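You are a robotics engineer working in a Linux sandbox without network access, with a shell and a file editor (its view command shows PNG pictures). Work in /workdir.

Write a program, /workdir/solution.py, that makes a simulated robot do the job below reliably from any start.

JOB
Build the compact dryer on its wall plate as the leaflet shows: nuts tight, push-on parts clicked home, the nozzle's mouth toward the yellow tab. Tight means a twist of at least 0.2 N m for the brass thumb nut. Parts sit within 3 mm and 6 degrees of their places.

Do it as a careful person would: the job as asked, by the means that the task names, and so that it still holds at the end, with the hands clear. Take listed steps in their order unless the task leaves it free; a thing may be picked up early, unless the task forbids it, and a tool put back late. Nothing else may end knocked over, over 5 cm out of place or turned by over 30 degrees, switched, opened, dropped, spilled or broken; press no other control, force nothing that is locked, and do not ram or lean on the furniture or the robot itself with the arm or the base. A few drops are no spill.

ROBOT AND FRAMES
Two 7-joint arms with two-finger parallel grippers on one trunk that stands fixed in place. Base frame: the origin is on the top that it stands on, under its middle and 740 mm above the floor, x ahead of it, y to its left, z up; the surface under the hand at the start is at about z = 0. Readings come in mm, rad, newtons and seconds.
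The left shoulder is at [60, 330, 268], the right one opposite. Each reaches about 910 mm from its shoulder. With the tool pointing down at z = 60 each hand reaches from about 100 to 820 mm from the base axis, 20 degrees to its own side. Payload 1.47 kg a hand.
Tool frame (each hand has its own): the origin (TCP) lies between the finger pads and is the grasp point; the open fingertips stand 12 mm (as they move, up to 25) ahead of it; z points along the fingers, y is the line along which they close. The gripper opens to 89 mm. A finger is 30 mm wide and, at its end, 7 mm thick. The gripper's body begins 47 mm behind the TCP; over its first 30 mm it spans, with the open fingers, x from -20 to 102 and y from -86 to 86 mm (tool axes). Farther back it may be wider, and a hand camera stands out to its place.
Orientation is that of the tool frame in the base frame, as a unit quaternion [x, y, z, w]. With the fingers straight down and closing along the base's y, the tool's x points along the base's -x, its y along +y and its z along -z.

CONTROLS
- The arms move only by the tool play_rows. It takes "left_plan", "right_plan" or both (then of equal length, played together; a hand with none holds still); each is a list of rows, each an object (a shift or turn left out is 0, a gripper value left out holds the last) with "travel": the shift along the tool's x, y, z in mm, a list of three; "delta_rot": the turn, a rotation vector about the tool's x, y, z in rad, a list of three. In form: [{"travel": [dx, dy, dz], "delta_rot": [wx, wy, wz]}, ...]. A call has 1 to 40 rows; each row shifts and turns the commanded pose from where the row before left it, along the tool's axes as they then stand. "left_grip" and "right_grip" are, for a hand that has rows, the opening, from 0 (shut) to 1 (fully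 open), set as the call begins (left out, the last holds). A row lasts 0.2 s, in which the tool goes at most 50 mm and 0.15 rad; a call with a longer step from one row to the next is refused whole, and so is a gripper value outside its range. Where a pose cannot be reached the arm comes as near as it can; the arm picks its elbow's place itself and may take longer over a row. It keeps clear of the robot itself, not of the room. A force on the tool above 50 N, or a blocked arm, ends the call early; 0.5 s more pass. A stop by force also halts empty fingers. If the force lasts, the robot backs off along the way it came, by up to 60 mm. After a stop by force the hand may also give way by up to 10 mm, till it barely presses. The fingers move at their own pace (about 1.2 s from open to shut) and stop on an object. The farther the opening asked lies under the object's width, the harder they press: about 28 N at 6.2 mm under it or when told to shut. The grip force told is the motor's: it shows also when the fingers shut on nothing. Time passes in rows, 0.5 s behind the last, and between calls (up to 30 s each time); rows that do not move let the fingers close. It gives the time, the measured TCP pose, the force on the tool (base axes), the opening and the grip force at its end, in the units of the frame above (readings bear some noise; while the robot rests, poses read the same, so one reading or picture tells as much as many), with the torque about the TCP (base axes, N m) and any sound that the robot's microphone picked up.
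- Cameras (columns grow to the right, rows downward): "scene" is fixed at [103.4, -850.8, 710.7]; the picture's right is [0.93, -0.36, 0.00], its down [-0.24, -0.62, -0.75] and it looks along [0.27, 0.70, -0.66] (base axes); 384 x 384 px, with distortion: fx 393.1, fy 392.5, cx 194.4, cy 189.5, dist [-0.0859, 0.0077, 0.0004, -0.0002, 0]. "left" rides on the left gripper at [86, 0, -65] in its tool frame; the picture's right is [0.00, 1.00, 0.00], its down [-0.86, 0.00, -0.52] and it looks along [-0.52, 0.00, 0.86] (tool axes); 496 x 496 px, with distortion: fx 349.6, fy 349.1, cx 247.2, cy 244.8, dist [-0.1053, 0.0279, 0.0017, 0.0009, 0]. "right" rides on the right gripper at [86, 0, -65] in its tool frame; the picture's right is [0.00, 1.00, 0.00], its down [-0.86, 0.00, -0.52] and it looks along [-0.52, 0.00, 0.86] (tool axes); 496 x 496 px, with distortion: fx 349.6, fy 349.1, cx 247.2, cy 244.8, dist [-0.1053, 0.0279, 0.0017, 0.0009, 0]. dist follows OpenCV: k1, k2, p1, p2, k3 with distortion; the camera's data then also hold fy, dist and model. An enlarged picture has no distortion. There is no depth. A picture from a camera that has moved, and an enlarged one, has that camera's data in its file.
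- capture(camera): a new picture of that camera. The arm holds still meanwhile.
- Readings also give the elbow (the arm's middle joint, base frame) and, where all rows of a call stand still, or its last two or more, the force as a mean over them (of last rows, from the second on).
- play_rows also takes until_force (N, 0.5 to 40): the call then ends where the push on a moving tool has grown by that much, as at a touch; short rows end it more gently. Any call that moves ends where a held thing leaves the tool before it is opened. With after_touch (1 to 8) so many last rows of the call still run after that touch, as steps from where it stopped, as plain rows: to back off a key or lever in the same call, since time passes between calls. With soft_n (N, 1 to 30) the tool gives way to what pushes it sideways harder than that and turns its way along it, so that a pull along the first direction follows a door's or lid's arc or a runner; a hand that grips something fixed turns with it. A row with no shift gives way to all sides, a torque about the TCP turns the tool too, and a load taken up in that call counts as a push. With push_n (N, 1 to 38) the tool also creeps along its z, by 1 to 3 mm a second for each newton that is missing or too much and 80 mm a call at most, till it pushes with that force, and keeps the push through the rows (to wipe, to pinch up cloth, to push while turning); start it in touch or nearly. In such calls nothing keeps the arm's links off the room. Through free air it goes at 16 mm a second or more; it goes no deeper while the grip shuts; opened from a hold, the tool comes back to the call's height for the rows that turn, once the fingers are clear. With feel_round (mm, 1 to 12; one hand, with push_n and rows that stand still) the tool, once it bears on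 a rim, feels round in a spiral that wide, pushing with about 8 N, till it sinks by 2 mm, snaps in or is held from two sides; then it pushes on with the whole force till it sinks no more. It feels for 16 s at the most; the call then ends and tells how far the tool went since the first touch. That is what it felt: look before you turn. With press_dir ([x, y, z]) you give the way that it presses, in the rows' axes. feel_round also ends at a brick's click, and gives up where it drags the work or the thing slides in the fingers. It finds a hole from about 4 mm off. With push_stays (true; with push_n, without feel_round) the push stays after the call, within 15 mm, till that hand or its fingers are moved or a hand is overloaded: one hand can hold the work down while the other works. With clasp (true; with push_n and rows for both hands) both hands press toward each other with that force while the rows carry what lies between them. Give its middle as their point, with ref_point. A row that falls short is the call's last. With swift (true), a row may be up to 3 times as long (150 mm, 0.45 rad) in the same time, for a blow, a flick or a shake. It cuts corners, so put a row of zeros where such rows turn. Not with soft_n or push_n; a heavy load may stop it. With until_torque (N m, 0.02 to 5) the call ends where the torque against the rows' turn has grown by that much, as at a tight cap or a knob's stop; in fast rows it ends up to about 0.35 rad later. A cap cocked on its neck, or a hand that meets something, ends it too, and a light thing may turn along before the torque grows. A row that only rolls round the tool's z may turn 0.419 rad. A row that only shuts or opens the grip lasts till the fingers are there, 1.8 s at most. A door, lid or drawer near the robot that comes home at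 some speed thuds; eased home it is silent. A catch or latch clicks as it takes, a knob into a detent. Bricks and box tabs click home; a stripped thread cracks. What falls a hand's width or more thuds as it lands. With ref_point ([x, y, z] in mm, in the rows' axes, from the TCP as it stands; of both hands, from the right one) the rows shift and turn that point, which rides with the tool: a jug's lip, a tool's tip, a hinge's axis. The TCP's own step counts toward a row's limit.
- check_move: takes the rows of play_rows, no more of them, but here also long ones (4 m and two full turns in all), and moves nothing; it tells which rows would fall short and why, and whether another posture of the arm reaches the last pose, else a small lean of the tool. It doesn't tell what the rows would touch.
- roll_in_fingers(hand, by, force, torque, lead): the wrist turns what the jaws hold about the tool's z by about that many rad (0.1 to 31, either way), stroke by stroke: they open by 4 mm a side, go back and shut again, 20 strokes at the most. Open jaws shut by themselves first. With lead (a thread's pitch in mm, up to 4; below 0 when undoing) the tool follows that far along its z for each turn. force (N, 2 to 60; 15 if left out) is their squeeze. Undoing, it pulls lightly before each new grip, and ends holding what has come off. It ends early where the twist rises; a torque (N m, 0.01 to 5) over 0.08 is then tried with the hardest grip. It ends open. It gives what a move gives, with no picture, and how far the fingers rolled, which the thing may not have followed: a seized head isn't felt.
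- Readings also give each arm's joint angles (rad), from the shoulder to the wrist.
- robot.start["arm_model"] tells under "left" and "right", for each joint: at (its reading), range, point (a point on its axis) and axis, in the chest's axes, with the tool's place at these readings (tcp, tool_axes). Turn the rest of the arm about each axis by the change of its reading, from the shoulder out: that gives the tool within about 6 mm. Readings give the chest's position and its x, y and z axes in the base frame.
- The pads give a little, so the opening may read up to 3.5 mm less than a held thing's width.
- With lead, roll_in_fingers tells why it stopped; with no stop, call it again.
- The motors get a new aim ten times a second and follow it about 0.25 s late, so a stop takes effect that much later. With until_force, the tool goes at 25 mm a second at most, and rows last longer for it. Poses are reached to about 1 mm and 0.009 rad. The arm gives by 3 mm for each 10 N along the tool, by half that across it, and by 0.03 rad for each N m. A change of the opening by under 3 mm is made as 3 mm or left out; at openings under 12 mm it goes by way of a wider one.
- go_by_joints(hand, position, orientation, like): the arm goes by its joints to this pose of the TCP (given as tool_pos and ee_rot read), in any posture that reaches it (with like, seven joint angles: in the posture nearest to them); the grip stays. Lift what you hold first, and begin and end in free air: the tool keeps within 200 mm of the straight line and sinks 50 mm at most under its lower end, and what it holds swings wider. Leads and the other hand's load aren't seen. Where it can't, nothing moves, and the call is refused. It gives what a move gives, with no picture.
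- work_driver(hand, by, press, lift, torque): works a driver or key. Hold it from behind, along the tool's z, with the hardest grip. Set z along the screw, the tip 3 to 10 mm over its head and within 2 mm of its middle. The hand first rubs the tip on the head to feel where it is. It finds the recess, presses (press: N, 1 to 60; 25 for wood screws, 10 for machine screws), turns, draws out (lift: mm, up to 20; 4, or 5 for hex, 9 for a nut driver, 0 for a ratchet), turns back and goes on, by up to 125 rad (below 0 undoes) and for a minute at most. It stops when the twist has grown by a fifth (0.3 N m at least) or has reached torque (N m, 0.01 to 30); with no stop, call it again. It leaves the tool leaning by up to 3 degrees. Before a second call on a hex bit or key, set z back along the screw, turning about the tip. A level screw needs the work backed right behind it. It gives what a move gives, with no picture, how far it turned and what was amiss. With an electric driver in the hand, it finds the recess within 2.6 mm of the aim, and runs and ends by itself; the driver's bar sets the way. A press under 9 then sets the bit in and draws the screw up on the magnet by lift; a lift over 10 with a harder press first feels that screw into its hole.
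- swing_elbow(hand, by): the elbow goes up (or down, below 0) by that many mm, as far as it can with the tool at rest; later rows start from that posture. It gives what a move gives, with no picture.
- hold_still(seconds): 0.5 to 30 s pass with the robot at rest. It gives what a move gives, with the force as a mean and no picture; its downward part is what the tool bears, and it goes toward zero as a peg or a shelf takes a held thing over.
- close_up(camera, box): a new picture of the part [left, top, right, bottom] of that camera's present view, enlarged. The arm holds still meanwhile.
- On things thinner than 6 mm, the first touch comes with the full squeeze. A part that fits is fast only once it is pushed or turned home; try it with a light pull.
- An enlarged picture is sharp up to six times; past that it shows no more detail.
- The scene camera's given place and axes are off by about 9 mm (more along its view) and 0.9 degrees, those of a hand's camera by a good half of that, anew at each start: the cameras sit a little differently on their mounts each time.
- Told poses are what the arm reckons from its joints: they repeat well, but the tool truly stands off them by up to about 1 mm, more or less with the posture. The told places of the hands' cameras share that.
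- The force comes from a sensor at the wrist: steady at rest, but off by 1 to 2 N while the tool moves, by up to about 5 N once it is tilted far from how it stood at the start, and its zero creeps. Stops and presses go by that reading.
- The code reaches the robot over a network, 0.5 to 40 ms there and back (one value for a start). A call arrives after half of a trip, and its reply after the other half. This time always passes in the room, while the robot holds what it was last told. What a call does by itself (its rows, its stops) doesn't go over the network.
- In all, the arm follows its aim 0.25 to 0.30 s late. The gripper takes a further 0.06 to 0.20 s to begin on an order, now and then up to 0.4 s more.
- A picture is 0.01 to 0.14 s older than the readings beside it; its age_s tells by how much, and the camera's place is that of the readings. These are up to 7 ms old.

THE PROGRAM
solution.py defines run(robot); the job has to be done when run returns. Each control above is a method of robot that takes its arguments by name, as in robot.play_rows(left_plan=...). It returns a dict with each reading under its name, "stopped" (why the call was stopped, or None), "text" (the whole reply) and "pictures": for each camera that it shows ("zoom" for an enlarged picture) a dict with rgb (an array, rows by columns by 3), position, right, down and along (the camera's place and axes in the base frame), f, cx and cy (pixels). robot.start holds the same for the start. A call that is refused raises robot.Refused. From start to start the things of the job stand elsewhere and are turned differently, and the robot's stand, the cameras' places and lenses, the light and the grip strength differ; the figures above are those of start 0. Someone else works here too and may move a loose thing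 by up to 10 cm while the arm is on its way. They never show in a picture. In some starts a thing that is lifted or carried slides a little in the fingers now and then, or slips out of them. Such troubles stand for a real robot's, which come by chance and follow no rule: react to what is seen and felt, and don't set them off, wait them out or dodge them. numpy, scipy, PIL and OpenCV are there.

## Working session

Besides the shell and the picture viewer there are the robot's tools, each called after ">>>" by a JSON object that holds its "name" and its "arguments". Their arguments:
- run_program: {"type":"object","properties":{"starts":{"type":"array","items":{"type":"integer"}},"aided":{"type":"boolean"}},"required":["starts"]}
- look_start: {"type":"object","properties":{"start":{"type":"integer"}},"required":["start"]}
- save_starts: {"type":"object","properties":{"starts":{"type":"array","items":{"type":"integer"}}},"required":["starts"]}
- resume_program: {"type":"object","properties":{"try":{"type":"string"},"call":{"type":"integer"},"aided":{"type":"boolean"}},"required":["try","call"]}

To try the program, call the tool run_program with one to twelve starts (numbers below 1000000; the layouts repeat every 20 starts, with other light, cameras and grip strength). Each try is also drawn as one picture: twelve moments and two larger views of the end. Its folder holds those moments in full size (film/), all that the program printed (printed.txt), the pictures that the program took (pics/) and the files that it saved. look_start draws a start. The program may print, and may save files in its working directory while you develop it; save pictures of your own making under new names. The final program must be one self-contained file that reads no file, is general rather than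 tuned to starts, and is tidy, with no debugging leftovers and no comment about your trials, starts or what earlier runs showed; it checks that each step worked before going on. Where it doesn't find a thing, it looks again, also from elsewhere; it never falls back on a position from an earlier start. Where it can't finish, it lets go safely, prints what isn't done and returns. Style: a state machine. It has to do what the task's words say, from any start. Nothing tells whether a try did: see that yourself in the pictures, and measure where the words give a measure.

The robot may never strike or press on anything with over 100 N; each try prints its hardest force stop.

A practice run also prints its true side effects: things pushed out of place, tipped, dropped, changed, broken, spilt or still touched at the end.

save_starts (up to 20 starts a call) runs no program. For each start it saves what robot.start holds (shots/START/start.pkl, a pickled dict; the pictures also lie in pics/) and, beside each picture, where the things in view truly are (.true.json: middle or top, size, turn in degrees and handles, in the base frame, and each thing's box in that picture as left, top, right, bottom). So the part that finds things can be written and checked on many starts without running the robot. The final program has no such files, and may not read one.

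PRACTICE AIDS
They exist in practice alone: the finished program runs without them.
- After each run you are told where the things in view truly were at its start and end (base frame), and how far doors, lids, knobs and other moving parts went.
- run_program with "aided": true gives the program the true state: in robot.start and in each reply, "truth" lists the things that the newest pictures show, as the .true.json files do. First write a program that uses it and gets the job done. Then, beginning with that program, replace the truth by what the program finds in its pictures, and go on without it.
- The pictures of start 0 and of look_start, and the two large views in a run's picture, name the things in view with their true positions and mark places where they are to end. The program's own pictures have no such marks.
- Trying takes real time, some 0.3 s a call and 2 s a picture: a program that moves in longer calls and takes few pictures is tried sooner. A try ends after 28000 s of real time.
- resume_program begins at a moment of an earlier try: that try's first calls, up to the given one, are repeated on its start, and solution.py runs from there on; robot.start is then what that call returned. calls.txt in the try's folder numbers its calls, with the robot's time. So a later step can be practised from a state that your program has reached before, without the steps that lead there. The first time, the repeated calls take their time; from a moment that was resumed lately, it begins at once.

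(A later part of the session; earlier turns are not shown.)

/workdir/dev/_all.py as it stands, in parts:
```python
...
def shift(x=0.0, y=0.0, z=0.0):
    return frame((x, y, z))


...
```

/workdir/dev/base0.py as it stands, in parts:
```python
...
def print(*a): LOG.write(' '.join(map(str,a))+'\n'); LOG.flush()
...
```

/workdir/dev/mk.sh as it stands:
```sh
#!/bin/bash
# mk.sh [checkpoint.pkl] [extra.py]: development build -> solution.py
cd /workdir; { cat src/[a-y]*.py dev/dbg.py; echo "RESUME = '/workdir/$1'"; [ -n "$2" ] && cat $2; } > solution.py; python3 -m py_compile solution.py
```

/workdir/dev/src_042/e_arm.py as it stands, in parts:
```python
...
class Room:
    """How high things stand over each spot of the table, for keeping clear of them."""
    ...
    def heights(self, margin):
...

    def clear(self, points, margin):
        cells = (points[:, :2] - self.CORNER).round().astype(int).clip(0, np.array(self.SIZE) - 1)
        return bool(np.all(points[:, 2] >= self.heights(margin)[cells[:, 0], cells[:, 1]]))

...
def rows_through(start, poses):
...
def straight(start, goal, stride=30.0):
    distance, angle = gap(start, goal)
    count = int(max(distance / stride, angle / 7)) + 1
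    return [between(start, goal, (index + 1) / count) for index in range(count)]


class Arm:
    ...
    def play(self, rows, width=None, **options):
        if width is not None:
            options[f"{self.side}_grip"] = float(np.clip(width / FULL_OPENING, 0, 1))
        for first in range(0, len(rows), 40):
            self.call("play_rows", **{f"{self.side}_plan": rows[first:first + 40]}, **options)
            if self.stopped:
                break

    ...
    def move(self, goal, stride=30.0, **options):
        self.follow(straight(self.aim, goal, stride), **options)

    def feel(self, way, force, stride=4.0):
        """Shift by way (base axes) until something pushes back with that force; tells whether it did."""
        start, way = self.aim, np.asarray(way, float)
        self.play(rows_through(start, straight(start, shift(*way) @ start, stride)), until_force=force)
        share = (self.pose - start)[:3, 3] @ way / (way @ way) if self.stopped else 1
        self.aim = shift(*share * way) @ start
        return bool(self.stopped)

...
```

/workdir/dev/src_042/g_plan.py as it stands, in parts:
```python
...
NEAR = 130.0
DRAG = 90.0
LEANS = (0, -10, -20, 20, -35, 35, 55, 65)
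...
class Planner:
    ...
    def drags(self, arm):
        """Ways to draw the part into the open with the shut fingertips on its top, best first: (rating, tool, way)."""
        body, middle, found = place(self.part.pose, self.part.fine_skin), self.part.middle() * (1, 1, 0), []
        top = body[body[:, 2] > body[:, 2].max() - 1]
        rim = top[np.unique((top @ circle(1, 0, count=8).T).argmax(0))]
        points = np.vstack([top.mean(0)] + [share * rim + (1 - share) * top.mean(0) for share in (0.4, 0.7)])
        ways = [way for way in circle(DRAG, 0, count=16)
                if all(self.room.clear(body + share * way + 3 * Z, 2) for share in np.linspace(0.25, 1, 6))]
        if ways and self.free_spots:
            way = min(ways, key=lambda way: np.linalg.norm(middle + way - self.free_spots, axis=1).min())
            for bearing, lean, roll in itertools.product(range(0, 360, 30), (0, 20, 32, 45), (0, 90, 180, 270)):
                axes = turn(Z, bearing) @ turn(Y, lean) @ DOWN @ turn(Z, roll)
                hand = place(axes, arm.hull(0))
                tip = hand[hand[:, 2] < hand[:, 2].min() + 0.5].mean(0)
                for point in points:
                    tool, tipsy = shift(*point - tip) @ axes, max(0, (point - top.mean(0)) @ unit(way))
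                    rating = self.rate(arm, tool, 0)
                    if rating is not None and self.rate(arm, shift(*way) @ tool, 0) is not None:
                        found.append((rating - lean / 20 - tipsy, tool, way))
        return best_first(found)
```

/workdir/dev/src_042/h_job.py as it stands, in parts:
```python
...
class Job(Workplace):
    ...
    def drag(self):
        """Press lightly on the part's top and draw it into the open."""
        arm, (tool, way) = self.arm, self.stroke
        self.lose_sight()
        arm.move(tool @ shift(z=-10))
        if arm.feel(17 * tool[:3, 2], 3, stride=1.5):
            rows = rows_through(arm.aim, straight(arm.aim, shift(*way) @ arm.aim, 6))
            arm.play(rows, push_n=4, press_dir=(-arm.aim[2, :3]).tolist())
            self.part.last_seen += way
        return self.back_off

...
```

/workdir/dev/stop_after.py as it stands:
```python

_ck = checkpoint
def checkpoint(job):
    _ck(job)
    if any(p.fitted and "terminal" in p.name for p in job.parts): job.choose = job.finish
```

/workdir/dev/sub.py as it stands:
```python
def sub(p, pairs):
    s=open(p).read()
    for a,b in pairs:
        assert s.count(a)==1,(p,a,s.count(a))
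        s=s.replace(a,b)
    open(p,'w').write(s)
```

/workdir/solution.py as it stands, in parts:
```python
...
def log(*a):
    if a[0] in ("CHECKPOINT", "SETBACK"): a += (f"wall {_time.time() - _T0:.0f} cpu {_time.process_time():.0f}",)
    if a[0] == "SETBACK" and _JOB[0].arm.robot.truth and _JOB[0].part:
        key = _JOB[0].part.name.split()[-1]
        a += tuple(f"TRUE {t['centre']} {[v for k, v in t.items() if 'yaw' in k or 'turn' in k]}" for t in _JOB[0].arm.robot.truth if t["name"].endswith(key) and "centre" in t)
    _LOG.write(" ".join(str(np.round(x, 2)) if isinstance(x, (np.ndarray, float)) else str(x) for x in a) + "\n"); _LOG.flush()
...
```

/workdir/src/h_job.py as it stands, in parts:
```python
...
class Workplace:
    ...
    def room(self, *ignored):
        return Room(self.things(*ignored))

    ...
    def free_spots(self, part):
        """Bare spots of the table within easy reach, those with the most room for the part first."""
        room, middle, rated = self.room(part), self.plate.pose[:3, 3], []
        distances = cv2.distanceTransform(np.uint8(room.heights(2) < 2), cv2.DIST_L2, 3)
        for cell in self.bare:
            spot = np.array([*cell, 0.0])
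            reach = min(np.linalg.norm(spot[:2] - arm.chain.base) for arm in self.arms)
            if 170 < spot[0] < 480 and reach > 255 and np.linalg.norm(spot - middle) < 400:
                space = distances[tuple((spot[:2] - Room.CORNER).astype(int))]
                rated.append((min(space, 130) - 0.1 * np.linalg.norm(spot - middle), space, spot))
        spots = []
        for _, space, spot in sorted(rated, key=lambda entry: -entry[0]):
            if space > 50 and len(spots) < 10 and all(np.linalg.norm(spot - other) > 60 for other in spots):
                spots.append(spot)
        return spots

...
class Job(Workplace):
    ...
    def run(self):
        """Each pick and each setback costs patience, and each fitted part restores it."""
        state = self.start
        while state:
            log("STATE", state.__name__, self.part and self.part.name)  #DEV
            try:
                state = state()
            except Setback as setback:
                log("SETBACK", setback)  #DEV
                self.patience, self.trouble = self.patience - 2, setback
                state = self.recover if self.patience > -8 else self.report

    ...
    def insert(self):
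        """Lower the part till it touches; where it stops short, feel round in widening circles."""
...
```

```bash
cd /workdir && cp dev/src_042/*.py src/ && python3 - <<'E'
import sys; sys.path.insert(0,'dev')
from sub import sub
sub('src/e_arm.py',[('''    def clear(self, points, margin):
''','''    @functools.cached_property
    def distances(self):
        return cv2.distanceTransform(np.uint8(self.heights(2) < 2), cv2.DIST_L2, 3)

    def space(self, spot):
        """How far it is from this spot of the table to the nearest thing."""
        return self.distances[tuple((spot[:2] - self.CORNER).astype(int).clip(0, np.array(self.SIZE) - 1))]

    def clear(self, points, margin):
''')])
sub('src/h_job.py',[('''        distances = cv2.distanceTransform(np.uint8(room.heights(2) < 2), cv2.DIST_L2, 3)
''',''),('''                space = distances[tuple((spot[:2] - Room.CORNER).astype(int))]
''','''                space = room.space(spot)
'''),
('''        if arm.feel(17 * tool[:3, 2], 3, stride=1.5):
            rows = rows_through(arm.aim, straight(arm.aim, shift(*way) @ arm.aim, 6))
            arm.play(rows, push_n=4, press_dir=(-arm.aim[2, :3]).tolist())
            self.part.last_seen += way
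''','''        if arm.feel(20 * tool[:3, 2], 3, stride=1.5):
            arm.move(shift(z=-1.5) @ arm.aim)
            arm.feel(way, 15)
            self.part.last_seen += way / 2
''')])
sub('src/g_plan.py',[("DRAG = 90.0","DRAG = 50.0"),
('''            way = min(ways, key=lambda way: np.linalg.norm(middle + way - self.free_spots, axis=1).min())
''','''            way = max(ways, key=lambda way: self.room.space(middle + way)
                      - 0.7 * np.linalg.norm(middle + way - self.free_spots, axis=1).min())
''')])
E
dev/mk.sh runs/043_start179/ck_151.pkl dev/stop_after.py
```

```text
(no output)
```

>>> {"name": "resume_program", "arguments": {"try": "043_start179", "call": 151, "aided": true}}

```text
start 179: the program ran to its end; ended at 426 s after 125 calls; force stops 0; side effects: none; picture: runs/045_start179/film.png
truly, at the start (base frame, mm): white capacitor middle [331.0, -255.0, 26.0], turned -74.0 degrees; fan motor middle [216.0, -246.0, 27.0], turned -32.0 degrees; black fan housing middle [520.0, -415.0, 30.0], turned 177.0 degrees; blue timer middle [258.0, 143.0, 14.0], turned 170.0 degrees; red fuse carrier middle [230.0, 243.0, 7.0], turned -148.0 degrees; orange fan middle [352.0, -390.0, 11.0], turned -138.0 degrees; brass thumb nut middle [191.0, -152.0, 10.0], turned -74.0 degrees; brass thumb nut middle [443.0, -282.0, 10.0], turned 32.0 degrees; yellow air filter middle [231.0, -423.0, 9.0], turned 178.0 degrees; brown heater middle [431.0, 122.0, 20.0], turned 155.0 degrees; white dryer cover middle [490.0, 289.0, 56.0], turned 179.0 degrees; teal button cap middle [325.0, -175.0, 10.0], turned 169.0 degrees; dryer leaflet middle [593.0, -64.0, 133.0], turned -91.0 degrees; dryer wall plate middle [307.0,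 -10.0, 41.0], turned -90.0 degrees
truly, at the end (base frame, mm): white capacitor middle [331.0, -255.0, 26.0], turned -74.0 degrees; fan motor middle [216.0, -246.0, 27.0], turned -32.0 degrees; black fan housing middle [520.0, -415.0, 30.0], turned 177.0 degrees; blue timer middle [258.0, 143.0, 14.0], turned 170.0 degrees; green terminal block middle [255.0, -70.0, 18.0], turned -90.0 degrees; red fuse carrier middle [265.0, 52.0, 20.0], turned 90.0 degrees; orange fan middle [352.0, -390.0, 11.0], turned -138.0 degrees; brass thumb nut middle [191.0, -152.0, 10.0], turned -74.0 degrees; brass thumb nut middle [443.0, -282.0, 10.0], turned 32.0 degrees; yellow air filter middle [231.0, -423.0, 9.0], turned 178.0 degrees; brown heater middle [431.0, 122.0, 20.0], turned 155.0 degrees; white dryer cover middle [490.0, 289.0, 56.0], turned 179.0 degrees; air nozzle middle [122.0, 47.0, 21.0], turned -170.0 degrees; teal button cap middle [325.0, -175.0, 10.0], turned 169.0 degrees; blue valve knob middle [280.0, 559.0, 8.0], turned -90.0 degrees; orange flow limiter middle [205.0, 640.0, 9.0], turned -90.0 degrees
Not fitted: timer, motor, capacitor, fan, fan housing, thumb nut, thumb nut, heater, air filter, cover, button cap, nozzle (None).
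```

```bash
cd /workdir && grep -A6 "^drag" runs/045_start179/log.txt | grep -v "miss\|STATE" | cut -c1-200; grep -E "^(transfer|hunted|SETBACK|SLIPPED)" runs/045_start179/log.txt | cut -c1-150; ls runs/043_start199/ck_* runs/039_start139/ck_* | sort -t_ -k3 -n | head -8
```

```text
drag right [114.54  99.61  40.74 -54.54  -0.32   0.45] [19.13 46.19  0.  ]
  #164 t225.8 play r plan=2 [14.7, -237.1, 48.9] F [0.4, -0.4, 0.1] w 0.0 e550 
  #165 t228.4 play r plan=14 until_force=3 [19.7, -240.3, 39.0] F [0.2, 0.0, 0.5] w 0.0 e552 stopped in row 10 (right hand): FORCE
  #166 t229.1 play r plan=1 [19.7, -240.3, 38.9] F [0.8, -0.7, 3.9] w 0.0 e552 
hunted terminal block 0.37 [  51.69 -199.31   17.53] [ 1.   -0.03  0.07] False
transfer terminal block right False 32.0 58.0 pick [ 94.48 130.69  31.61 -32.05   0.32   0.52] put [ 20.64 389.17  31.59  39.64  -0.39   0.47] [ 426.9
transfer terminal block right False 32.0 58.0 pick [  18.32  371.35   31.59 -138.04    0.41   -0.45] put [ 62.7  563.43  29.28 -39.4   -0.61  -0.74] [
transfer terminal block left True 32 58 pick [ -28.17  317.74   37.4  -128.53    0.     -0.  ] put [-63.87 444.43  42.09  63.51   0.    -0.  ] [255.7 
runs/039_start139/ck_94.pkl
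runs/043_start199/ck_96.pkl
runs/039_start139/ck_145.pkl
runs/043_start199/ck_151.pkl
runs/039_start139/ck_378.pkl
runs/039_start139/ck_439.pkl
runs/043_start199/ck_463.pkl
runs/039_start139/ck_482.pkl
```

```bash
cd /workdir && dev/mk.sh runs/043_start199/ck_151.pkl dev/stop_after.py; grep -n "SLIPPED" src/*.py | cut -c1-200
```

```text
src/f_parts.py:12:SLIPPED = np.array([4, 0.5, 4, 0.01, 0.2, 0.1])
src/f_parts.py:127:        loose, better = max((fit(shape, [view], guess, SLIPPED, (3, 2, 1.2, 0.8, 0.6), axes) for guess in guesses),
src/f_parts.py:133:            log("SLIPPED")  #DEV
```

>>> {"name": "resume_program", "arguments": {"try": "043_start199", "call": 151, "aided": true}}

```text
start 199: the program ran to its end; ended at 486 s after 167 calls; force stops 0; side effects: none; picture: runs/046_start199/film.png
truly, at the start (base frame, mm): white capacitor middle [331.0, -255.0, 26.0], turned -74.0 degrees; fan motor middle [216.0, -246.0, 27.0], turned -32.0 degrees; black fan housing middle [520.0, -415.0, 30.0], turned 177.0 degrees; orange fan middle [352.0, -390.0, 11.0], turned -138.0 degrees; brass thumb nut middle [443.0, -282.0, 10.0], turned 32.0 degrees; yellow air filter middle [231.0, -423.0, 9.0], turned 178.0 degrees; brown heater middle [431.0, 122.0, 20.0], turned 155.0 degrees; white dryer cover middle [490.0, 289.0, 56.0], turned 179.0 degrees; air nozzle middle [122.0, 47.0, 21.0], turned -170.0 degrees; teal button cap middle [325.0, -175.0, 10.0], turned 169.0 degrees; dryer leaflet middle [593.0, -64.0, 133.0], turned -91.0 degrees; dryer wall plate middle [307.0, -10.0, 41.0], turned -90.0 degrees
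truly, at the end (base frame, mm): white capacitor middle [330.0, -254.0, 26.0], turned -74.0 degrees; fan motor middle [216.0, -246.0, 27.0], turned -32.0 degrees; black fan housing middle [520.0, -415.0, 30.0], turned 177.0 degrees; blue timer middle [258.0, 143.0, 14.0], turned 170.0 degrees; green terminal block middle [255.0, -70.0, 18.0], turned -90.0 degrees; red fuse carrier middle [265.0, 52.0, 20.0], turned 90.0 degrees; orange fan middle [352.0, -390.0, 11.0], turned -138.0 degrees; brass thumb nut middle [191.0, -152.0, 10.0], turned -74.0 degrees; brass thumb nut middle [443.0, -282.0, 10.0], turned 32.0 degrees; yellow air filter middle [231.0, -423.0, 9.0], turned 178.0 degrees; brown heater middle [431.0, 122.0, 20.0], turned 155.0 degrees; white dryer cover middle [490.0, 289.0, 56.0], turned 179.0 degrees; air nozzle middle [122.0, 47.0, 21.0], turned -170.0 degrees; teal button cap middle [325.0, -175.0, 10.0], turned 169.0 degrees; blue valve knob middle [280.0, 559.0, 8.0], turned -90.0 degrees; orange flow limiter middle [205.0, 640.0, 9.0], turned -90.0 degrees
Not fitted: timer, motor, capacitor, fan, fan housing, thumb nut, thumb nut, heater, air filter, cover, button cap, nozzle (None).
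```

```bash
cd /workdir && grep -A7 "^drag" runs/046_start199/log.txt | grep -v "miss\|STATE" | cut -c1-200; grep -E "^(transfer|hunted|SETBACK|SLIPPED)" runs/046_start199/log.txt | cut -c1-150; dev/mk.sh runs/039_start139/ck_145.pkl dev/stop_after.py
```

```text
drag right [116.4  101.44  38.6  -56.4   -0.43   0.65] [35.36 35.36  0.  ]
  #168 t227.3 play r plan=2 [8.3, -235.9, 46.3] F [0.3, 0.1, 0.2] w 0.0 e563 J[ 1.6 -0.1  0.8  2.9 -0.1  1.1  1.4] 
  #169 t230.2 play r plan=14 until_force=3 [17.4, -240.1, 36.8] F [-0.1, 0.4, 1.3] w 0.0 e563 J[ 1.6 -0.1  0.8  2.9 -0.1  1.1  1.4] stopped in row 12 (right hand): FORCE
  #170 t231.0 play r plan=1 [17.4, -240.1, 36.6] F [0.5, -1.4, 9.4] w 0.0 e563 J[ 1.6 -0.1  0.8  2.9 -0.1  1.1  1.4] 
  #171 t234.2 play r plan=13 until_force=15 [51.1, -204.8, 36.8] F [-2.4, -1.7, 9.0] w 0.0 e564 J[ 1.5 -0.1  0.7  2.9 -0.3  1.1  1.4] 
hunted terminal block 0.31 [ 134.34 -294.92  101.07] [-0.88 -0.46 -0.11] False
transfer terminal block right False 32.0 58.0 pick [ 87.33 121.18  31.59 -24.32   0.25   0.56] put [  3.89 321.43  31.59 -88.39   0.61   0.02] [ 381.3
transfer terminal block right False 32.0 39.0 pick [  7.23 321.45  34.55 -91.74  -0.61   0.02] put [  7.74 338.12  34.46  38.    -0.38   0.48] [ 383.5
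SLIPPED
transfer terminal block right True 16 42 pick [  5.4  321.56  38.01 -49.65   0.    -0.  ] put [ 53.06 325.59  42.52  37.04  -0.    -0.  ] [255.83 -69.
transfer terminal block right False 28.0 54.0 pick [  4.84 317.97  27.77 -49.02  -0.     0.  ] put [ -4.52 381.08  27.72  -0.    -0.     0.  ] [ 441.1
transfer terminal block right False 32.0 44.0 pick [ -7.11 381.47  34.46 -87.4    0.61   0.03] put [ 62.89 561.05  31.29 -39.32  -0.61  -0.74] [340. 1
SLIPPED
transfer terminal block left True 32 58 pick [ -28.19  317.56   37.4  -128.24    0.     -0.  ] put [-63.92 445.11  41.91  64.02   0.     0.  ] [255.83
```

>>> {"name": "resume_program", "arguments": {"try": "039_start139", "call": 145, "aided": true}}

```text
start 139: the program ran to its end; ended at 436 s after 144 calls; force stops 0; side effects: none; picture: runs/047_start139/film.png
truly, at the start (base frame, mm): white capacitor middle [331.0, -255.0, 26.0], turned -74.0 degrees; fan motor middle [216.0, -246.0, 27.0], turned -31.0 degrees; black fan housing middle [520.0, -415.0, 30.0], turned 177.0 degrees; blue timer middle [258.0, 143.0, 14.0], turned 170.0 degrees; green terminal block middle [28.0, -251.0, 8.0], turned -27.0 degrees; red fuse carrier middle [230.0, 243.0, 7.0], turned -148.0 degrees; orange fan middle [352.0, -390.0, 11.0], turned -138.0 degrees; brass thumb nut middle [191.0, -151.0, 10.0], turned -74.0 degrees; brass thumb nut middle [443.0, -282.0, 10.0], turned 32.0 degrees; brown heater middle [431.0, 122.0, 20.0], turned 155.0 degrees; white dryer cover middle [490.0, 289.0, 56.0], turned 179.0 degrees; air nozzle middle [121.0, 47.0, 21.0], turned -170.0 degrees; teal button cap middle [325.0, -175.0, 10.0], turned 169.0 degrees; dryer leaflet middle [593.0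, -64.0, 133.0], turned -91.0 degrees; dryer wall plate middle [307.0, -10.0, 41.0], turned -90.0 degrees
truly, at the end (base frame, mm): white capacitor middle [330.0, -254.0, 26.0], turned -74.0 degrees; fan motor middle [216.0, -246.0, 27.0], turned -31.0 degrees; black fan housing middle [520.0, -415.0, 30.0], turned 177.0 degrees; blue timer middle [258.0, 143.0, 14.0], turned 170.0 degrees; green terminal block middle [255.0, -70.0, 18.0], turned -90.0 degrees; red fuse carrier middle [265.0, 52.0, 20.0], turned -90.0 degrees; orange fan middle [352.0, -390.0, 11.0], turned -138.0 degrees; brass thumb nut middle [191.0, -151.0, 10.0], turned -74.0 degrees; brass thumb nut middle [443.0, -282.0, 10.0], turned 32.0 degrees; yellow air filter middle [231.0, -423.0, 9.0], turned 178.0 degrees; brown heater middle [431.0, 122.0, 20.0], turned 155.0 degrees; white dryer cover middle [490.0, 289.0, 56.0], turned 179.0 degrees; air nozzle middle [121.0, 47.0, 21.0], turned -170.0 degrees; teal button cap middle [325.0, -175.0, 10.0], turned 169.0 degrees; white valve head middle [365.0, 540.0, 26.0], turned -90.0 degrees
Not fitted: timer, motor, capacitor, fan, fan housing, thumb nut, thumb nut, heater, air filter, cover, button cap, nozzle (the fingers met something on their way down).
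```

```bash
cd /workdir && grep -A7 "^drag" runs/047_start139/log.txt | grep -v "miss\|STATE" | cut -c1-200; grep -E "^(transfer|hunted|SETBACK|SLIPPED)" runs/047_start139/log.txt | cut -c1-150; cp dev/sol_042_final.py solution.py
```

```text
drag right [115.41 100.15  43.92  34.59  -0.45   0.65] [35.36 35.36  0.  ]
  #166 t228.0 play r plan=2 [10.9, -235.3, 51.2] F [-0.8, -0.2, 0.8] w 0.0 e563 J[ 1.7 -0.2  0.7  2.9 -0.1  1.2 -0.2] 
  #167 t230.6 play r plan=14 until_force=3 [18.0, -239.6, 43.7] F [-0.5, -0.4, 1.3] w 0.0 e564 J[ 1.7 -0.2  0.7  2.9 -0.1  1.1 -0.2] stopped in row 11 (right hand): FORCE
  #168 t231.3 play r plan=1 [17.7, -239.3, 43.6] F [0.1, -1.0, 9.4] w 0.0 e564 J[ 1.7 -0.2  0.7  2.9 -0.1  1.1 -0.2] 
  #169 t233.8 play r plan=13 until_force=15 [37.0, -217.3, 43.6] F [-2.2, -0.9, 5.2] w 0.0 e564 stopped in row 10 (right hand): FORCE
hunted terminal block 0.32 [ 178.06 -154.66   43.15] [-0.84 -0.45 -0.32] False
transfer terminal block right False 32.0 58.0 pick [ 94.05 112.16  31.59 -31.18   0.32   0.52] put [  2.57 321.86  31.59 -86.94   0.61   0.03] [ 381.3
transfer terminal block right False 32.0 39.0 pick [  6.87 321.48  31.69 -91.25  -0.61   0.01] put [  7.53 336.65  31.59  38.18  -0.38   0.48] [ 383.5
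SETBACK the fingers met something on their way down wall 241 cpu 73 TRUE [381.0, -298.0, 8.0] [-174.0]
transfer terminal block right False 28.0 54.0 pick [  5.54 321.3   27.73  -0.2    0.    -0.  ] put [ 22.62 390.    27.72   0.     0.     0.  ] [ 425.3
transfer terminal block right False 32.0 58.0 pick [ 23.87 390.09  31.69 -91.25  -0.61   0.01] put [ 24.45 405.03  31.59  39.33  -0.39   0.47] [ 422.2
SLIPPED
transfer terminal block right True 32 58 pick [ 22.65 390.26  37.4   41.13  -0.     0.  ] put [ 53.27 324.71  42.23 -53.45   0.    -0.  ] [254.14 -69.
SLIPPED
```

```bash
cd /workdir && python3 - <<'E'
import sys; sys.path.insert(0,'dev')
from sub import sub
sub('src/h_job.py',[('''                log("SETBACK", setback)  #DEV
''','''                log("SETBACK", setback)  #DEV
                print(f"Setback with the {(self.part or self.plate).name}: {setback}.")
''')])
E
dev/final.sh && mkdir -p dev/src_048 && cp src/*.py dev/src_048/ && cp solution.py dev/sol_048_final.py && diff dev/sol_042_final.py solution.py; md5sum solution.py
```

```text
0
957a958,965
>     @functools.cached_property
>     def distances(self):
>         return cv2.distanceTransform(np.uint8(self.heights(2) < 2), cv2.DIST_L2, 3)
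> 
>     def space(self, spot):
>         """How far it is from this spot of the table to the nearest thing."""
>         return self.distances[tuple((spot[:2] - self.CORNER).astype(int).clip(0, np.array(self.SIZE) - 1))]
> 
1472c1480
< DRAG = 90.0
---
> DRAG = 50.0
1650c1658,1659
<             way = min(ways, key=lambda way: np.linalg.norm(middle + way - self.free_spots, axis=1).min())
---
>             way = max(ways, key=lambda way: self.room.space(middle + way)
>                       - 0.7 * np.linalg.norm(middle + way - self.free_spots, axis=1).min())
1701d1709
<         distances = cv2.distanceTransform(np.uint8(room.heights(2) < 2), cv2.DIST_L2, 3)
1706c1714
<                 space = distances[tuple((spot[:2] - Room.CORNER).astype(int))]
---
>                 space = room.space(spot)
1897a1906
>                 print(f"Setback with the {(self.part or self.plate).name}: {setback}.")
2032,2035c2041,2044
<         if arm.feel(17 * tool[:3, 2], 3, stride=1.5):
<             rows = rows_through(arm.aim, straight(arm.aim, shift(*way) @ arm.aim, 6))
<             arm.play(rows, push_n=4, press_dir=(-arm.aim[2, :3]).tolist())
<             self.part.last_seen += way
---
>         if arm.feel(20 * tool[:3, 2], 3, stride=1.5):
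>             arm.move(shift(z=-1.5) @ arm.aim)
>             arm.feel(way, 15)
>             self.part.last_seen += way / 2
c8ca1bea03fae93da0dfd462a7c2e660  solution.py
```

>>> {"name": "run_program", "arguments": {"starts": [167,168,169,170,171,172,173,174,175,219]}}

```text
start 167: the program ran to its end; ended at 1270 s after 639 calls; force stops 0; side effects: none; picture: runs/048_start167/film.png
truly, at the start (base frame, mm): white capacitor middle [202.0, 98.0, 26.0], turned 1.0 degrees; fan motor middle [254.0, -82.0, 27.0], turned 17.0 degrees; black fan housing middle [502.0, -92.0, 30.0], turned -104.0 degrees; blue timer middle [128.0, -118.0, 14.0], turned 155.0 degrees; green terminal block middle [73.0, 71.0, 8.0], turned 133.0 degrees; red fuse carrier middle [207.0, 182.0, 7.0], turned -116.0 degrees; orange fan middle [339.0, -24.0, 11.0], turned 115.0 degrees; brass thumb nut middle [433.0, -213.0, 10.0], turned -17.0 degrees; brass thumb nut middle [419.0, 15.0, 10.0], turned 165.0 degrees; yellow air filter middle [320.0, -290.0, 9.0], turned -90.0 degrees; brown heater middle [436.0, 332.0, 20.0], turned -109.0 degrees; white dryer cover middle [461.0, 577.0, 56.0], turned -3.0 degrees; air nozzle middle [250.0, 487.0, 21.0], turned -104.0 degrees; teal button cap middle [340.0, 389.0, 10.0], turned -50.0 degrees; dryer wall plate middle [357.0, 190.0, 41.0], turned -90.0 degrees; dryer leaflet middle [620.0, 218.0, 133.0], turned -89.0 degrees
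truly, at the end (base frame, mm): white dryer cover middle [365.0, 190.0, 60.0], turned -91.0 degrees; air nozzle middle [312.0, 191.0, 122.0], turned -89.0 degrees; teal button cap middle [318.0, 248.0, 111.0], turned -60.0 degrees; white valve head middle [415.0, 740.0, 26.0], turned -90.0 degrees; blue valve knob middle [330.0, 759.0, 8.0], turned -90.0 degrees; white valve head middle [415.0, 790.0, 26.0], turned -90.0 degrees
The dryer is built.

start 168: the program ran to its end; ended at 1299 s after 673 calls; force stops 0; side effects: none; picture: runs/048_start168/film.png
truly, at the start (base frame, mm): white capacitor middle [208.0, 68.0, 26.0], turned 143.0 degrees; fan motor middle [371.0, -275.0, 27.0], turned 140.0 degrees; black fan housing middle [506.0, -280.0, 30.0], turned 85.0 degrees; blue timer middle [448.0, -68.0, 14.0], turned 80.0 degrees; green terminal block middle [304.0, -82.0, 8.0], turned 30.0 degrees; red fuse carrier middle [104.0, 233.0, 7.0], turned 123.0 degrees; orange fan middle [289.0, -163.0, 11.0], turned 133.0 degrees; brass thumb nut middle [364.0, -120.0, 10.0], turned -116.0 degrees; brass thumb nut middle [531.0, -381.0, 10.0], turned 50.0 degrees; yellow air filter middle [152.0, -110.0, 9.0], turned -149.0 degrees; brown heater middle [393.0, 264.0, 20.0], turned -132.0 degrees; white dryer cover middle [461.0, 462.0, 56.0], turned 128.0 degrees; air nozzle middle [178.0, 463.0, 21.0], turned 87.0 degrees; teal button cap middle [519.0, 237.0, 10.0], turned 25.0 degrees; dryer wall plate middle [357.0, 90.0, 41.0], turned -90.0 degrees; dryer leaflet middle [649.0, 35.0, 133.0], turned -90.0 degrees
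truly, at the end (base frame, mm): white dryer cover middle [365.0, 90.0, 60.0], turned -90.0 degrees; air nozzle middle [312.0, 90.0, 121.0], turned -91.0 degrees; teal button cap middle [317.0, 147.0, 111.0], turned 10.0 degrees; white valve head middle [415.0, 640.0, 26.0], turned -90.0 degrees; blue valve knob middle [330.0, 659.0, 8.0], turned -90.0 degrees; orange flow limiter middle [255.0, 640.0, 9.0], turned -90.0 degrees; green flow limiter middle [255.0, 690.0, 9.0], turned -90.0 degrees; orange flow limiter middle [255.0, 740.0, 9.0], turned -90.0 degrees
Setback with the fuse carrier: the fuse carrier is not where it was.
The dryer is built.

start 169: the program ran to its end; ended at 1168 s after 560 calls; force stops 12, the hardest at 57 N; side effects: none; picture: runs/048_start169/film.png
truly, at the start (base frame, mm): white capacitor middle [508.0, -122.0, 26.0], turned -151.0 degrees; fan motor middle [235.0, -287.0, 27.0], turned -97.0 degrees; black fan housing middle [570.0, -461.0, 30.0], turned -92.0 degrees; blue timer middle [378.0, -302.0, 14.0], turned 132.0 degrees; green terminal block middle [194.0, -358.0, 8.0], turned 15.0 degrees; orange fan middle [400.0, -456.0, 11.0], turned -9.0 degrees; brass thumb nut middle [430.0, -360.0, 10.0], turned -101.0 degrees; brass thumb nut middle [165.0, -147.0, 10.0], turned 98.0 degrees; yellow air filter middle [291.0, -418.0, 9.0], turned 100.0 degrees; brown heater middle [480.0, 83.0, 20.0], turned -155.0 degrees; white dryer cover middle [482.0, 283.0, 56.0], turned 40.0 degrees; teal button cap middle [308.0, 114.0, 10.0], turned 129.0 degrees; dryer wall plate middle [357.0, -110.0, 41.0], turned -90.0 degrees; dryer leaflet middle [639.0, -160.0, 133.0], turned -90.0 degrees
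truly, at the end (base frame, mm): white capacitor middle [353.0, -177.0, 30.0], turned -165.0 degrees; black fan housing middle [390.0, -89.0, 54.0], turned -90.0 degrees; blue timer middle [413.0, -179.0, 26.0], turned 90.0 degrees; green terminal block middle [305.0, -171.0, 18.0], turned -90.0 degrees; red fuse carrier middle [315.0, -49.0, 20.0], turned -90.0 degrees; orange fan middle [401.0, -88.0, 53.0], turned 60.0 degrees; brass thumb nut middle [401.0, -35.0, 80.0], turned 15.0 degrees; brass thumb nut middle [401.0, -143.0, 80.0], turned 135.0 degrees; yellow air filter middle [291.0, -418.0, 9.0], turned 100.0 degrees; brown heater middle [398.0, 21.0, 20.0], turned -63.0 degrees; white dryer cover middle [537.0, 88.0, 56.0], turned 28.0 degrees; air nozzle middle [142.0, 164.0, 21.0], turned -36.0 degrees; teal button cap middle [308.0, 114.0, 10.0], turned 129.0 degrees; white valve head middle [415.0, 590.0, 26.0], turned -90.0 degrees; blue valve knob middle [330.0, 595.0, 8.0], turned -90.0 degrees; white valve head middle [415.0, 540.0, 26.0], turned -90.0 degrees
 from after the stop); the commanded pose is now the measured one.
Setback with the heater: the left arm did not get there: stopped in row 3 (left hand): the force on the tool passed its limit at 50 N (the readings are from after the stop); the commanded pose is now the measured one.
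Setback with the heater: the left arm did not get there: stopped in row 3 (left hand): the force on the tool passed its limit at 50 N (the readings are from after the stop); the commanded pose is now the measured one.
Setback with the heater: the left arm did not get there: stopped in row 3 (left hand): the force on the tool passed its limit at 50 N (the readings are from after the stop); the commanded pose is now the measured one.
Setback with the heater: the left arm did not get there: stopped in row 3 (left hand): the force on the tool passed its limit at 50 N (the readings are from after the stop); the commanded pose is now the measured one.
Setback with the heater: the left arm did not get there: stopped in row 3 (left hand): the force on the tool passed its limit at 50 N (the readings are from after the stop); the commanded pose is now the measured one.
Setback with the heater: the left arm did not get there: stopped in row 1 (left hand): the force on the tool passed its limit at 55 N (the readings are from after the stop); the commanded pose is now the measured one.
Setback with the heater: the left arm did not get there: stopped in row 1 (left hand): the force on the tool passed its limit at 55 N (the readings are from after the stop); the commanded pose is now the measured one.
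Setback with the heater: the left arm did not get there: stopped in row 3 (left hand): the force on the tool passed its limit at 50 N (the readings are from after the stop); the commanded pose is now the measured one.
Setback with the heater: the left arm did not get there: stopped in row 1 (left hand): the force on the tool passed its limit at 57 N (the readings are from after the stop); the commanded pose is now the measured one.
Setback with the heater: the left arm did not get there: stopped in row 3 (left hand): the force on the tool passed its limit at 50 N (the readings are from after the stop); the commanded pose is now the measured one.
Not fitted: heater, air filter, cover, button cap, nozzle (the left arm did not get there: stopped in row 3 (left hand): the force on the tool passed its limit at 50 N (the readings are from after the stop); the commanded pose is now the measured one).

start 170: the program ran to its end; ended at 1393 s after 760 calls; force stops 0; side effects: none; picture: runs/048_start170/film.png
truly, at the start (base frame, mm): white capacitor middle [207.0, -59.0, 26.0], turned -94.0 degrees; fan motor middle [272.0, -219.0, 27.0], turned 77.0 degrees; black fan housing middle [467.0, -335.0, 30.0], turned 171.0 degrees; blue timer middle [142.0, -36.0, 14.0], turned -175.0 degrees; green terminal block middle [198.0, 96.0, 8.0], turned 35.0 degrees; red fuse carrier middle [371.0, 255.0, 7.0], turned 109.0 degrees; orange fan middle [327.0, -344.0, 11.0], turned -118.0 degrees; brass thumb nut middle [127.0, 102.0, 10.0], turned -147.0 degrees; brass thumb nut middle [337.0, -73.0, 10.0], turned -32.0 degrees; yellow air filter middle [370.0, -164.0, 9.0], turned -131.0 degrees; brown heater middle [442.0, 337.0, 20.0], turned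 177.0 degrees; white dryer cover middle [419.0, 505.0, 56.0], turned -82.0 degrees; air nozzle middle [177.0, 407.0, 21.0], turned 91.0 degrees; teal button cap middle [232.0, 313.0, 10.0], turned -25.0 degrees; dryer wall plate middle [357.0, 90.0, 41.0], turned -90.0 degrees; dryer leaflet middle [620.0, 52.0, 133.0], turned -90.0 degrees
truly, at the end (base frame, mm): white dryer cover middle [365.0, 90.0, 60.0], turned -90.0 degrees; air nozzle middle [312.0, 90.0, 122.0], turned -89.0 degrees; teal button cap middle [318.0, 148.0, 111.0], turned -36.0 degrees; white valve head middle [415.0, 640.0, 26.0], turned -90.0 degrees; white valve head middle [415.0, 690.0, 26.0], turned -90.0 degrees; blue valve knob middle [330.0, 659.0, 8.0], turned -90.0 degrees; white valve head middle [415.0, 740.0, 26.0], turned -90.0 degrees; blue valve knob middle [330.0, 727.0, 8.0], turned -90.0 degrees; orange flow limiter middle [255.0, 640.0, 9.0], turned -90.0 degrees; green flow limiter middle [255.0, 690.0, 9.0], turned -90.0 degrees; white valve head middle [415.0, 790.0, 26.0], turned -90.0 degrees; orange flow limiter middle [255.0, 740.0, 9.0], turned -90.0 degrees; blue valve knob middle [330.0, 795.0, 8.0], turned -90.0 degrees
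Setback with the terminal block: the terminal block has moved.
Setback with the timer: the left arm did not get there: stopped in row 1 (left hand): the arm was blocked; the commanded pose is now the measured one.
Setback with the timer: the left arm fell short.
Setback with the timer: there is no way to carry the timer.
Setback with the timer: there is no way to carry the timer.
Setback with the timer: there is no way to carry the timer.
Setback with the heater: the left arm did not get there: stopped in row 6 (left hand): the held thing left the tool; the commanded pose is now the measured one.
The dryer is built.

start 171: the program ran to its end; ended at 1354 s after 668 calls; force stops 0; side effects: none; picture: runs/048_start171/film.png
truly, at the start (base frame, mm): fan motor middle [428.0, -504.0, 27.0], turned 51.0 degrees; black fan housing middle [480.0, -228.0, 30.0], turned -87.0 degrees; blue timer middle [346.0, -171.0, 14.0], turned -24.0 degrees; green terminal block middle [273.0, -172.0, 8.0], turned 26.0 degrees; red fuse carrier middle [266.0, 169.0, 7.0], turned 168.0 degrees; orange fan middle [426.0, -404.0, 11.0], turned 81.0 degrees; brass thumb nut middle [305.0, -294.0, 10.0], turned 87.0 degrees; brass thumb nut middle [204.0, -153.0, 10.0], turned -71.0 degrees; yellow air filter middle [225.0, -289.0, 9.0], turned -143.0 degrees; brown heater middle [500.0, 25.0, 20.0], turned -63.0 degrees; white dryer cover middle [516.0, 317.0, 56.0], turned 157.0 degrees; teal button cap middle [412.0, 134.0, 10.0], turned 108.0 degrees; dryer wall plate middle [357.0, -10.0, 41.0], turned -90.0 degrees; dryer leaflet middle [644.0, -51.0, 133.0], turned -91.0 degrees
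truly, at the end (base frame, mm): white dryer cover middle [365.0, -8.0, 60.0], turned -89.0 degrees; air nozzle middle [312.0, -9.0, 122.0], turned -89.0 degrees; teal button cap middle [316.0, 49.0, 111.0], turned 74.0 degrees; white valve head middle [415.0, 640.0, 26.0], turned -90.0 degrees; white valve head middle [415.0, 590.0, 26.0], turned -90.0 degrees; white valve head middle [415.0, 540.0, 26.0], turned -90.0 degrees
Setback with the heater: the right arm did not get there: stopped in row 1 (right hand): the held thing left the tool; the commanded pose is now the measured one.
The dryer is built.

start 172: the program ran to its end; ended at 1874 s after 908 calls; force stops 0; side effects: none; picture: runs/048_start172/film.png
truly, at the start (base frame, mm): white capacitor middle [308.0, -292.0, 26.0], turned 127.0 degrees; fan motor middle [407.0, -177.0, 27.0], turned 112.0 degrees; black fan housing middle [444.0, -294.0, 30.0], turned -94.0 degrees; blue timer middle [374.0, -452.0, 14.0], turned -153.0 degrees; green terminal block middle [550.0, -321.0, 8.0], turned 20.0 degrees; red fuse carrier middle [498.0, 198.0, 7.0], turned 98.0 degrees; orange fan middle [267.0, -203.0, 11.0], turned -40.0 degrees; brass thumb nut middle [218.0, -398.0, 10.0], turned -154.0 degrees; brass thumb nut middle [618.0, -290.0, 10.0], turned -7.0 degrees; yellow air filter middle [294.0, -468.0, 9.0], turned -4.0 degrees; brown heater middle [307.0, 175.0, 20.0], turned 114.0 degrees; white dryer cover middle [514.0, 340.0, 56.0], turned -13.0 degrees; teal button cap middle [492.0, 133.0, 10.0], turned 10.0 degrees; dryer leaflet middle [634.0, -20.0, 133.0], turned -92.0 degrees; dryer wall plate middle [357.0, -10.0, 41.0], turned -90.0 degrees
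truly, at the end (base frame, mm): white dryer cover middle [366.0, -10.0, 60.0], turned -90.0 degrees; air nozzle middle [313.0, -9.0, 122.0], turned -90.0 degrees; teal button cap middle [318.0, 48.0, 111.0], turned -74.0 degrees; white valve head middle [415.0, 640.0, 26.0], turned -90.0 degrees; white valve head middle [415.0, 690.0, 26.0], turned -90.0 degrees; white valve head middle [415.0, 590.0, 26.0], turned -90.0 degrees; white valve head middle [415.0, 540.0, 26.0], turned -90.0 degrees; orange flow limiter middle [255.0, 540.0, 9.0], turned -90.0 degrees
Setback with the fuse carrier: the fuse carrier has moved.
Setback with the thumb nut: the right arm did not get there: stopped in row 9 (right hand): the held thing left the tool; the commanded pose is now the measured one.
Setback with the nozzle: the right arm did not get there: stopped in row 5 (right hand): the held thing left the tool; the commanded pose is now the measured one.
Setback with the nozzle: the right arm did not get there: stopped in row 6 (right hand): the held thing left the tool; the commanded pose is now the measured one.
Setback with the nozzle: the fingers did not close on the nozzle.
Setback with the nozzle: the nozzle is not where it was.
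The dryer is built.

start 173: the program ran to its end; ended at 4442 s after 2318 calls; force stops 0; side effects: none; picture: runs/048_start173/film.png
truly, at the start (base frame, mm): white capacitor middle [419.0, -230.0, 26.0], turned 106.0 degrees; black fan housing middle [433.0, -112.0, 30.0], turned -121.0 degrees; blue timer middle [380.0, -338.0, 14.0], turned 164.0 degrees; green terminal block middle [293.0, -46.0, 8.0], turned 141.0 degrees; red fuse carrier middle [126.0, 521.0, 7.0], turned 165.0 degrees; orange fan middle [469.0, 23.0, 11.0], turned 106.0 degrees; brass thumb nut middle [161.0, 36.0, 10.0], turned -66.0 degrees; brass thumb nut middle [497.0, -238.0, 10.0], turned 77.0 degrees; yellow air filter middle [307.0, -140.0, 9.0], turned -11.0 degrees; brown heater middle [266.0, 374.0, 20.0], turned -14.0 degrees; white dryer cover middle [409.0, 534.0, 56.0], turned -7.0 degrees; air nozzle middle [421.0, 370.0, 21.0], turned 151.0 degrees; teal button cap middle [179.0, 232.0, 10.0], turned 122.0 degrees; dryer leaflet middle [635.0, 112.0, 133.0], turned -89.0 degrees; dryer wall plate middle [357.0, 190.0, 41.0], turned -90.0 degrees
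truly, at the end (base frame, mm): white dryer cover middle [365.0, 190.0, 60.0], turned -90.0 degrees; air nozzle middle [301.0, -81.0, 32.0], turned -59.0 degrees; teal button cap middle [317.0, 248.0, 111.0], turned -132.0 degrees; white valve head middle [415.0, 740.0, 26.0], turned -90.0 degrees; blue valve knob middle [330.0, 759.0, 8.0], turned -90.0 degrees
Setback with the motor: the motor has moved.
Setback with the capacitor: the capacitor is not where it was.
Setback with the nozzle: the left arm did not get there: stopped in row 5 (left hand): the held thing left the tool; the commanded pose is now the measured one.
Setback with the nozzle: the nozzle was not found.
Setback with the nozzle: the nozzle was not found.
Setback with the nozzle: the nozzle was not found.
Setback with the nozzle: the nozzle was not found.
Setback with the nozzle: the left arm did not get there: stopped in row 5 (left hand): the held thing left the tool; the commanded pose is now the measured one.
Setback with the nozzle: the nozzle is not where it was.
Setback with the nozzle: the nozzle was not found.
Setback with the nozzle: the nozzle was not found.
Setback with the nozzle: the nozzle was not found.
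Setback with the nozzle: the nozzle was not found.
Setback with the nozzle: the nozzle was not found.
Setback with the nozzle: the nozzle was not found.
Not fitted: nozzle (the nozzle was not found).

start 174: the program ran to its end; ended at 1356 s after 681 calls; force stops 0; side effects: none; picture: runs/048_start174/film.png
truly, at the start (base frame, mm): white capacitor middle [314.0, -144.0, 26.0], turned 64.0 degrees; fan motor middle [283.0, -78.0, 27.0], turned -5.0 degrees; black fan housing middle [528.0, -344.0, 30.0], turned 174.0 degrees; blue timer middle [378.0, -83.0, 14.0], turned -164.0 degrees; green terminal block middle [467.0, -52.0, 8.0], turned -51.0 degrees; red fuse carrier middle [159.0, 278.0, 7.0], turned -88.0 degrees; orange fan middle [412.0, -168.0, 11.0], turned 0.0 degrees; brass thumb nut middle [194.0, 64.0, 10.0], turned -74.0 degrees; brass thumb nut middle [387.0, -266.0, 10.0], turned -117.0 degrees; brown heater middle [305.0, 254.0, 20.0], turned -4.0 degrees; white dryer cover middle [295.0, 463.0, 56.0], turned 169.0 degrees; air nozzle middle [156.0, 203.0, 21.0], turned -43.0 degrees; teal button cap middle [500.0, 38.0, 10.0], turned -128.0 degrees; dryer wall plate middle [357.0, 90.0, 41.0], turned -90.0 degrees; dryer leaflet middle [639.0, 40.0, 133.0], turned -90.0 degrees
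truly, at the end (base frame, mm): white dryer cover middle [365.0, 90.0, 60.0], turned -90.0 degrees; air nozzle middle [312.0, 90.0, 121.0], turned -92.0 degrees; teal button cap middle [317.0, 148.0, 111.0], turned -168.0 degrees; white valve head middle [415.0, 640.0, 26.0], turned -90.0 degrees; blue valve knob middle [330.0, 659.0, 8.0], turned -90.0 degrees; orange flow limiter middle [255.0, 640.0, 9.0], turned -90.0 degrees
Setback with the fuse carrier: the fuse carrier has moved.
The dryer is built.

start 175: the program ran to its end; ended at 1478 s after 716 calls; force stops 0; side effects: none; picture: runs/048_start175/film.png
truly, at the start (base frame, mm): white capacitor middle [292.0, -126.0, 26.0], turned -80.0 degrees; fan motor middle [305.0, -314.0, 27.0], turned -116.0 degrees; black fan housing middle [585.0, -296.0, 30.0], turned -154.0 degrees; blue timer middle [461.0, -113.0, 14.0], turned -5.0 degrees; orange fan middle [120.0, -3.0, 11.0], turned -131.0 degrees; yellow air filter middle [290.0, -197.0, 9.0], turned -170.0 degrees; brown heater middle [163.0, 210.0, 20.0], turned 102.0 degrees; white dryer cover middle [516.0, 459.0, 56.0], turned -42.0 degrees; air nozzle middle [221.0, 376.0, 21.0], turned -142.0 degrees; teal button cap middle [490.0, -50.0, 10.0], turned 104.0 degrees; dryer wall plate middle [357.0, 90.0, 41.0], turned -90.0 degrees; dryer leaflet middle [639.0, 40.0, 133.0], turned -90.0 degrees
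truly, at the end (base frame, mm): white dryer cover middle [365.0, 90.0, 60.0], turned -90.0 degrees; air nozzle middle [312.0, 90.0, 122.0], turned -90.0 degrees; teal button cap middle [317.0, 148.0, 111.0], turned 132.0 degrees; blue valve knob middle [330.0, 659.0, 8.0], turned -90.0 degrees; orange flow limiter middle [255.0, 640.0, 9.0], turned -90.0 degrees
Setback with the timer: the timer has moved.
The dryer is built.

start 219: the program ran to its end; ended at 1716 s after 837 calls; force stops 0; side effects: none; picture: runs/048_start219/film.png
truly, at the start (base frame, mm): white capacitor middle [331.0, -255.0, 26.0], turned -74.0 degrees; fan motor middle [216.0, -246.0, 27.0], turned -32.0 degrees; black fan housing middle [520.0, -415.0, 30.0], turned 177.0 degrees; blue timer middle [258.0, 143.0, 14.0], turned 170.0 degrees; green terminal block middle [28.0, -251.0, 8.0], turned -27.0 degrees; red fuse carrier middle [230.0, 243.0, 7.0], turned -148.0 degrees; orange fan middle [352.0, -390.0, 11.0], turned -138.0 degrees; brass thumb nut middle [191.0, -152.0, 10.0], turned -74.0 degrees; brass thumb nut middle [443.0, -282.0, 10.0], turned 32.0 degrees; brown heater middle [431.0, 122.0, 20.0], turned 155.0 degrees; white dryer cover middle [490.0, 289.0, 56.0], turned 179.0 degrees; air nozzle middle [122.0, 47.0, 21.0], turned -170.0 degrees; teal button cap middle [325.0, -175.0, 10.0], turned 169.0 degrees; dryer leaflet middle [593.0, -64.0, 133.0], turned -91.0 degrees; dryer wall plate middle [307.0, -10.0, 41.0], turned -90.0 degrees
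truly, at the end (base frame, mm): white dryer cover middle [314.0, -10.0, 60.0], turned -90.0 degrees; air nozzle middle [261.0, -10.0, 121.0], turned -89.0 degrees; teal button cap middle [266.0, 48.0, 111.0], turned 175.0 degrees; orange flow limiter middle [205.0, 640.0, 9.0], turned -90.0 degrees; green flow limiter middle [205.0, 590.0, 9.0], turned -90.0 degrees
Setback with the motor: the right arm did not get there: stopped in row 7 (right hand): the held thing left the tool; the commanded pose is now the measured one.
Setback with the fan housing: the right arm did not get there: stopped in row 7 (right hand): the held thing left the tool; the commanded pose is now the measured one.
Setback with the nozzle: the nozzle has moved.
The dryer is built.
```

```bash
cd /workdir
head -4 runs/048_start169/printed.txt | cut -c1-250; cat > dev/trace.py <<'E'
import sys,json,glob,os,numpy as np
run,a,b=sys.argv[1],int(sys.argv[2]),int(sys.argv[3])
ab={'play_rows':'p','check_move':'?','close_up':'z','capture':'C','go_by_joints':'J','swing_elbow':'e','roll_in_fingers':'R'}
L=[l.split() for l in open(f'/workdir/runs/{run}/calls.txt')]
for i in range(a,min(b,len(L)),60): print(L[i][0].rjust(4),L[i][1].rjust(7),''.join(ab.get(l[3],l[3]) for l in L[i:min(b,i+60)]))
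E
python3 dev/trace.py 048_start169 400 600; ls runs/048_start169/pics/*.png | tail -22 | xargs -n1 basename | tr '\n' ' '; echo; ls runs/048_start173/pics/*.png | wc -l; ls runs/048_start173/pics/*.png | tail -12 | xargs -n1 basename | tr '\n' ' '
```

```text
Setback with the heater: the left arm fell short.
Setback with the heater: the left arm fell short.
Setback with the heater: the left arm did not get there: stopped in row 1 (left hand): the force on the tool passed its limit at 55 N (the readings are from after the stop); the commanded pose is now the measured one.
Setback with the heater: the left arm did not get there: stopped in row 1 (left hand): the force on the tool passed its limit at 54 N (the readings are from after the stop); the commanded pose is now the measured one.
 401   608.9 zp?pppzCpzCppppppC?pp?ppppzppzp?pzCpzCppppRRRpppC?ppp?ppzppz
 461   867.6 p?ppzCpzCppppppRRRpppC?pp?ppp?ppJ?pppp?ppJ?pppp?p?pp?p?p?p?p
 521  1113.7 ?p?p?p?p?p?p?p?pp?p?pp?p?p?p?pp?p?p?p?pp
439_right.png 443_zoom.png 446_zoom.png 452_zoom.png 453_right.png 456_zoom.png 457_right.png 464_right.png 474_zoom.png 477_zoom.png 481_zoom.png 482_left.png 484_zoom.png 485_left.png 498_left.png 507_zoom.png 510_zoom.png 515_zoom.png 516_right.png 518_zoom.png 519_right.png 534_right.png 
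668
955_zoom.png 959_zoom.png 962_zoom.png 966_zoom.png 970_zoom.png 973_zoom.png 978_zoom.png 982_zoom.png 988_right.png 991_right.png 992_zoom.png 993_zoom.png 
```

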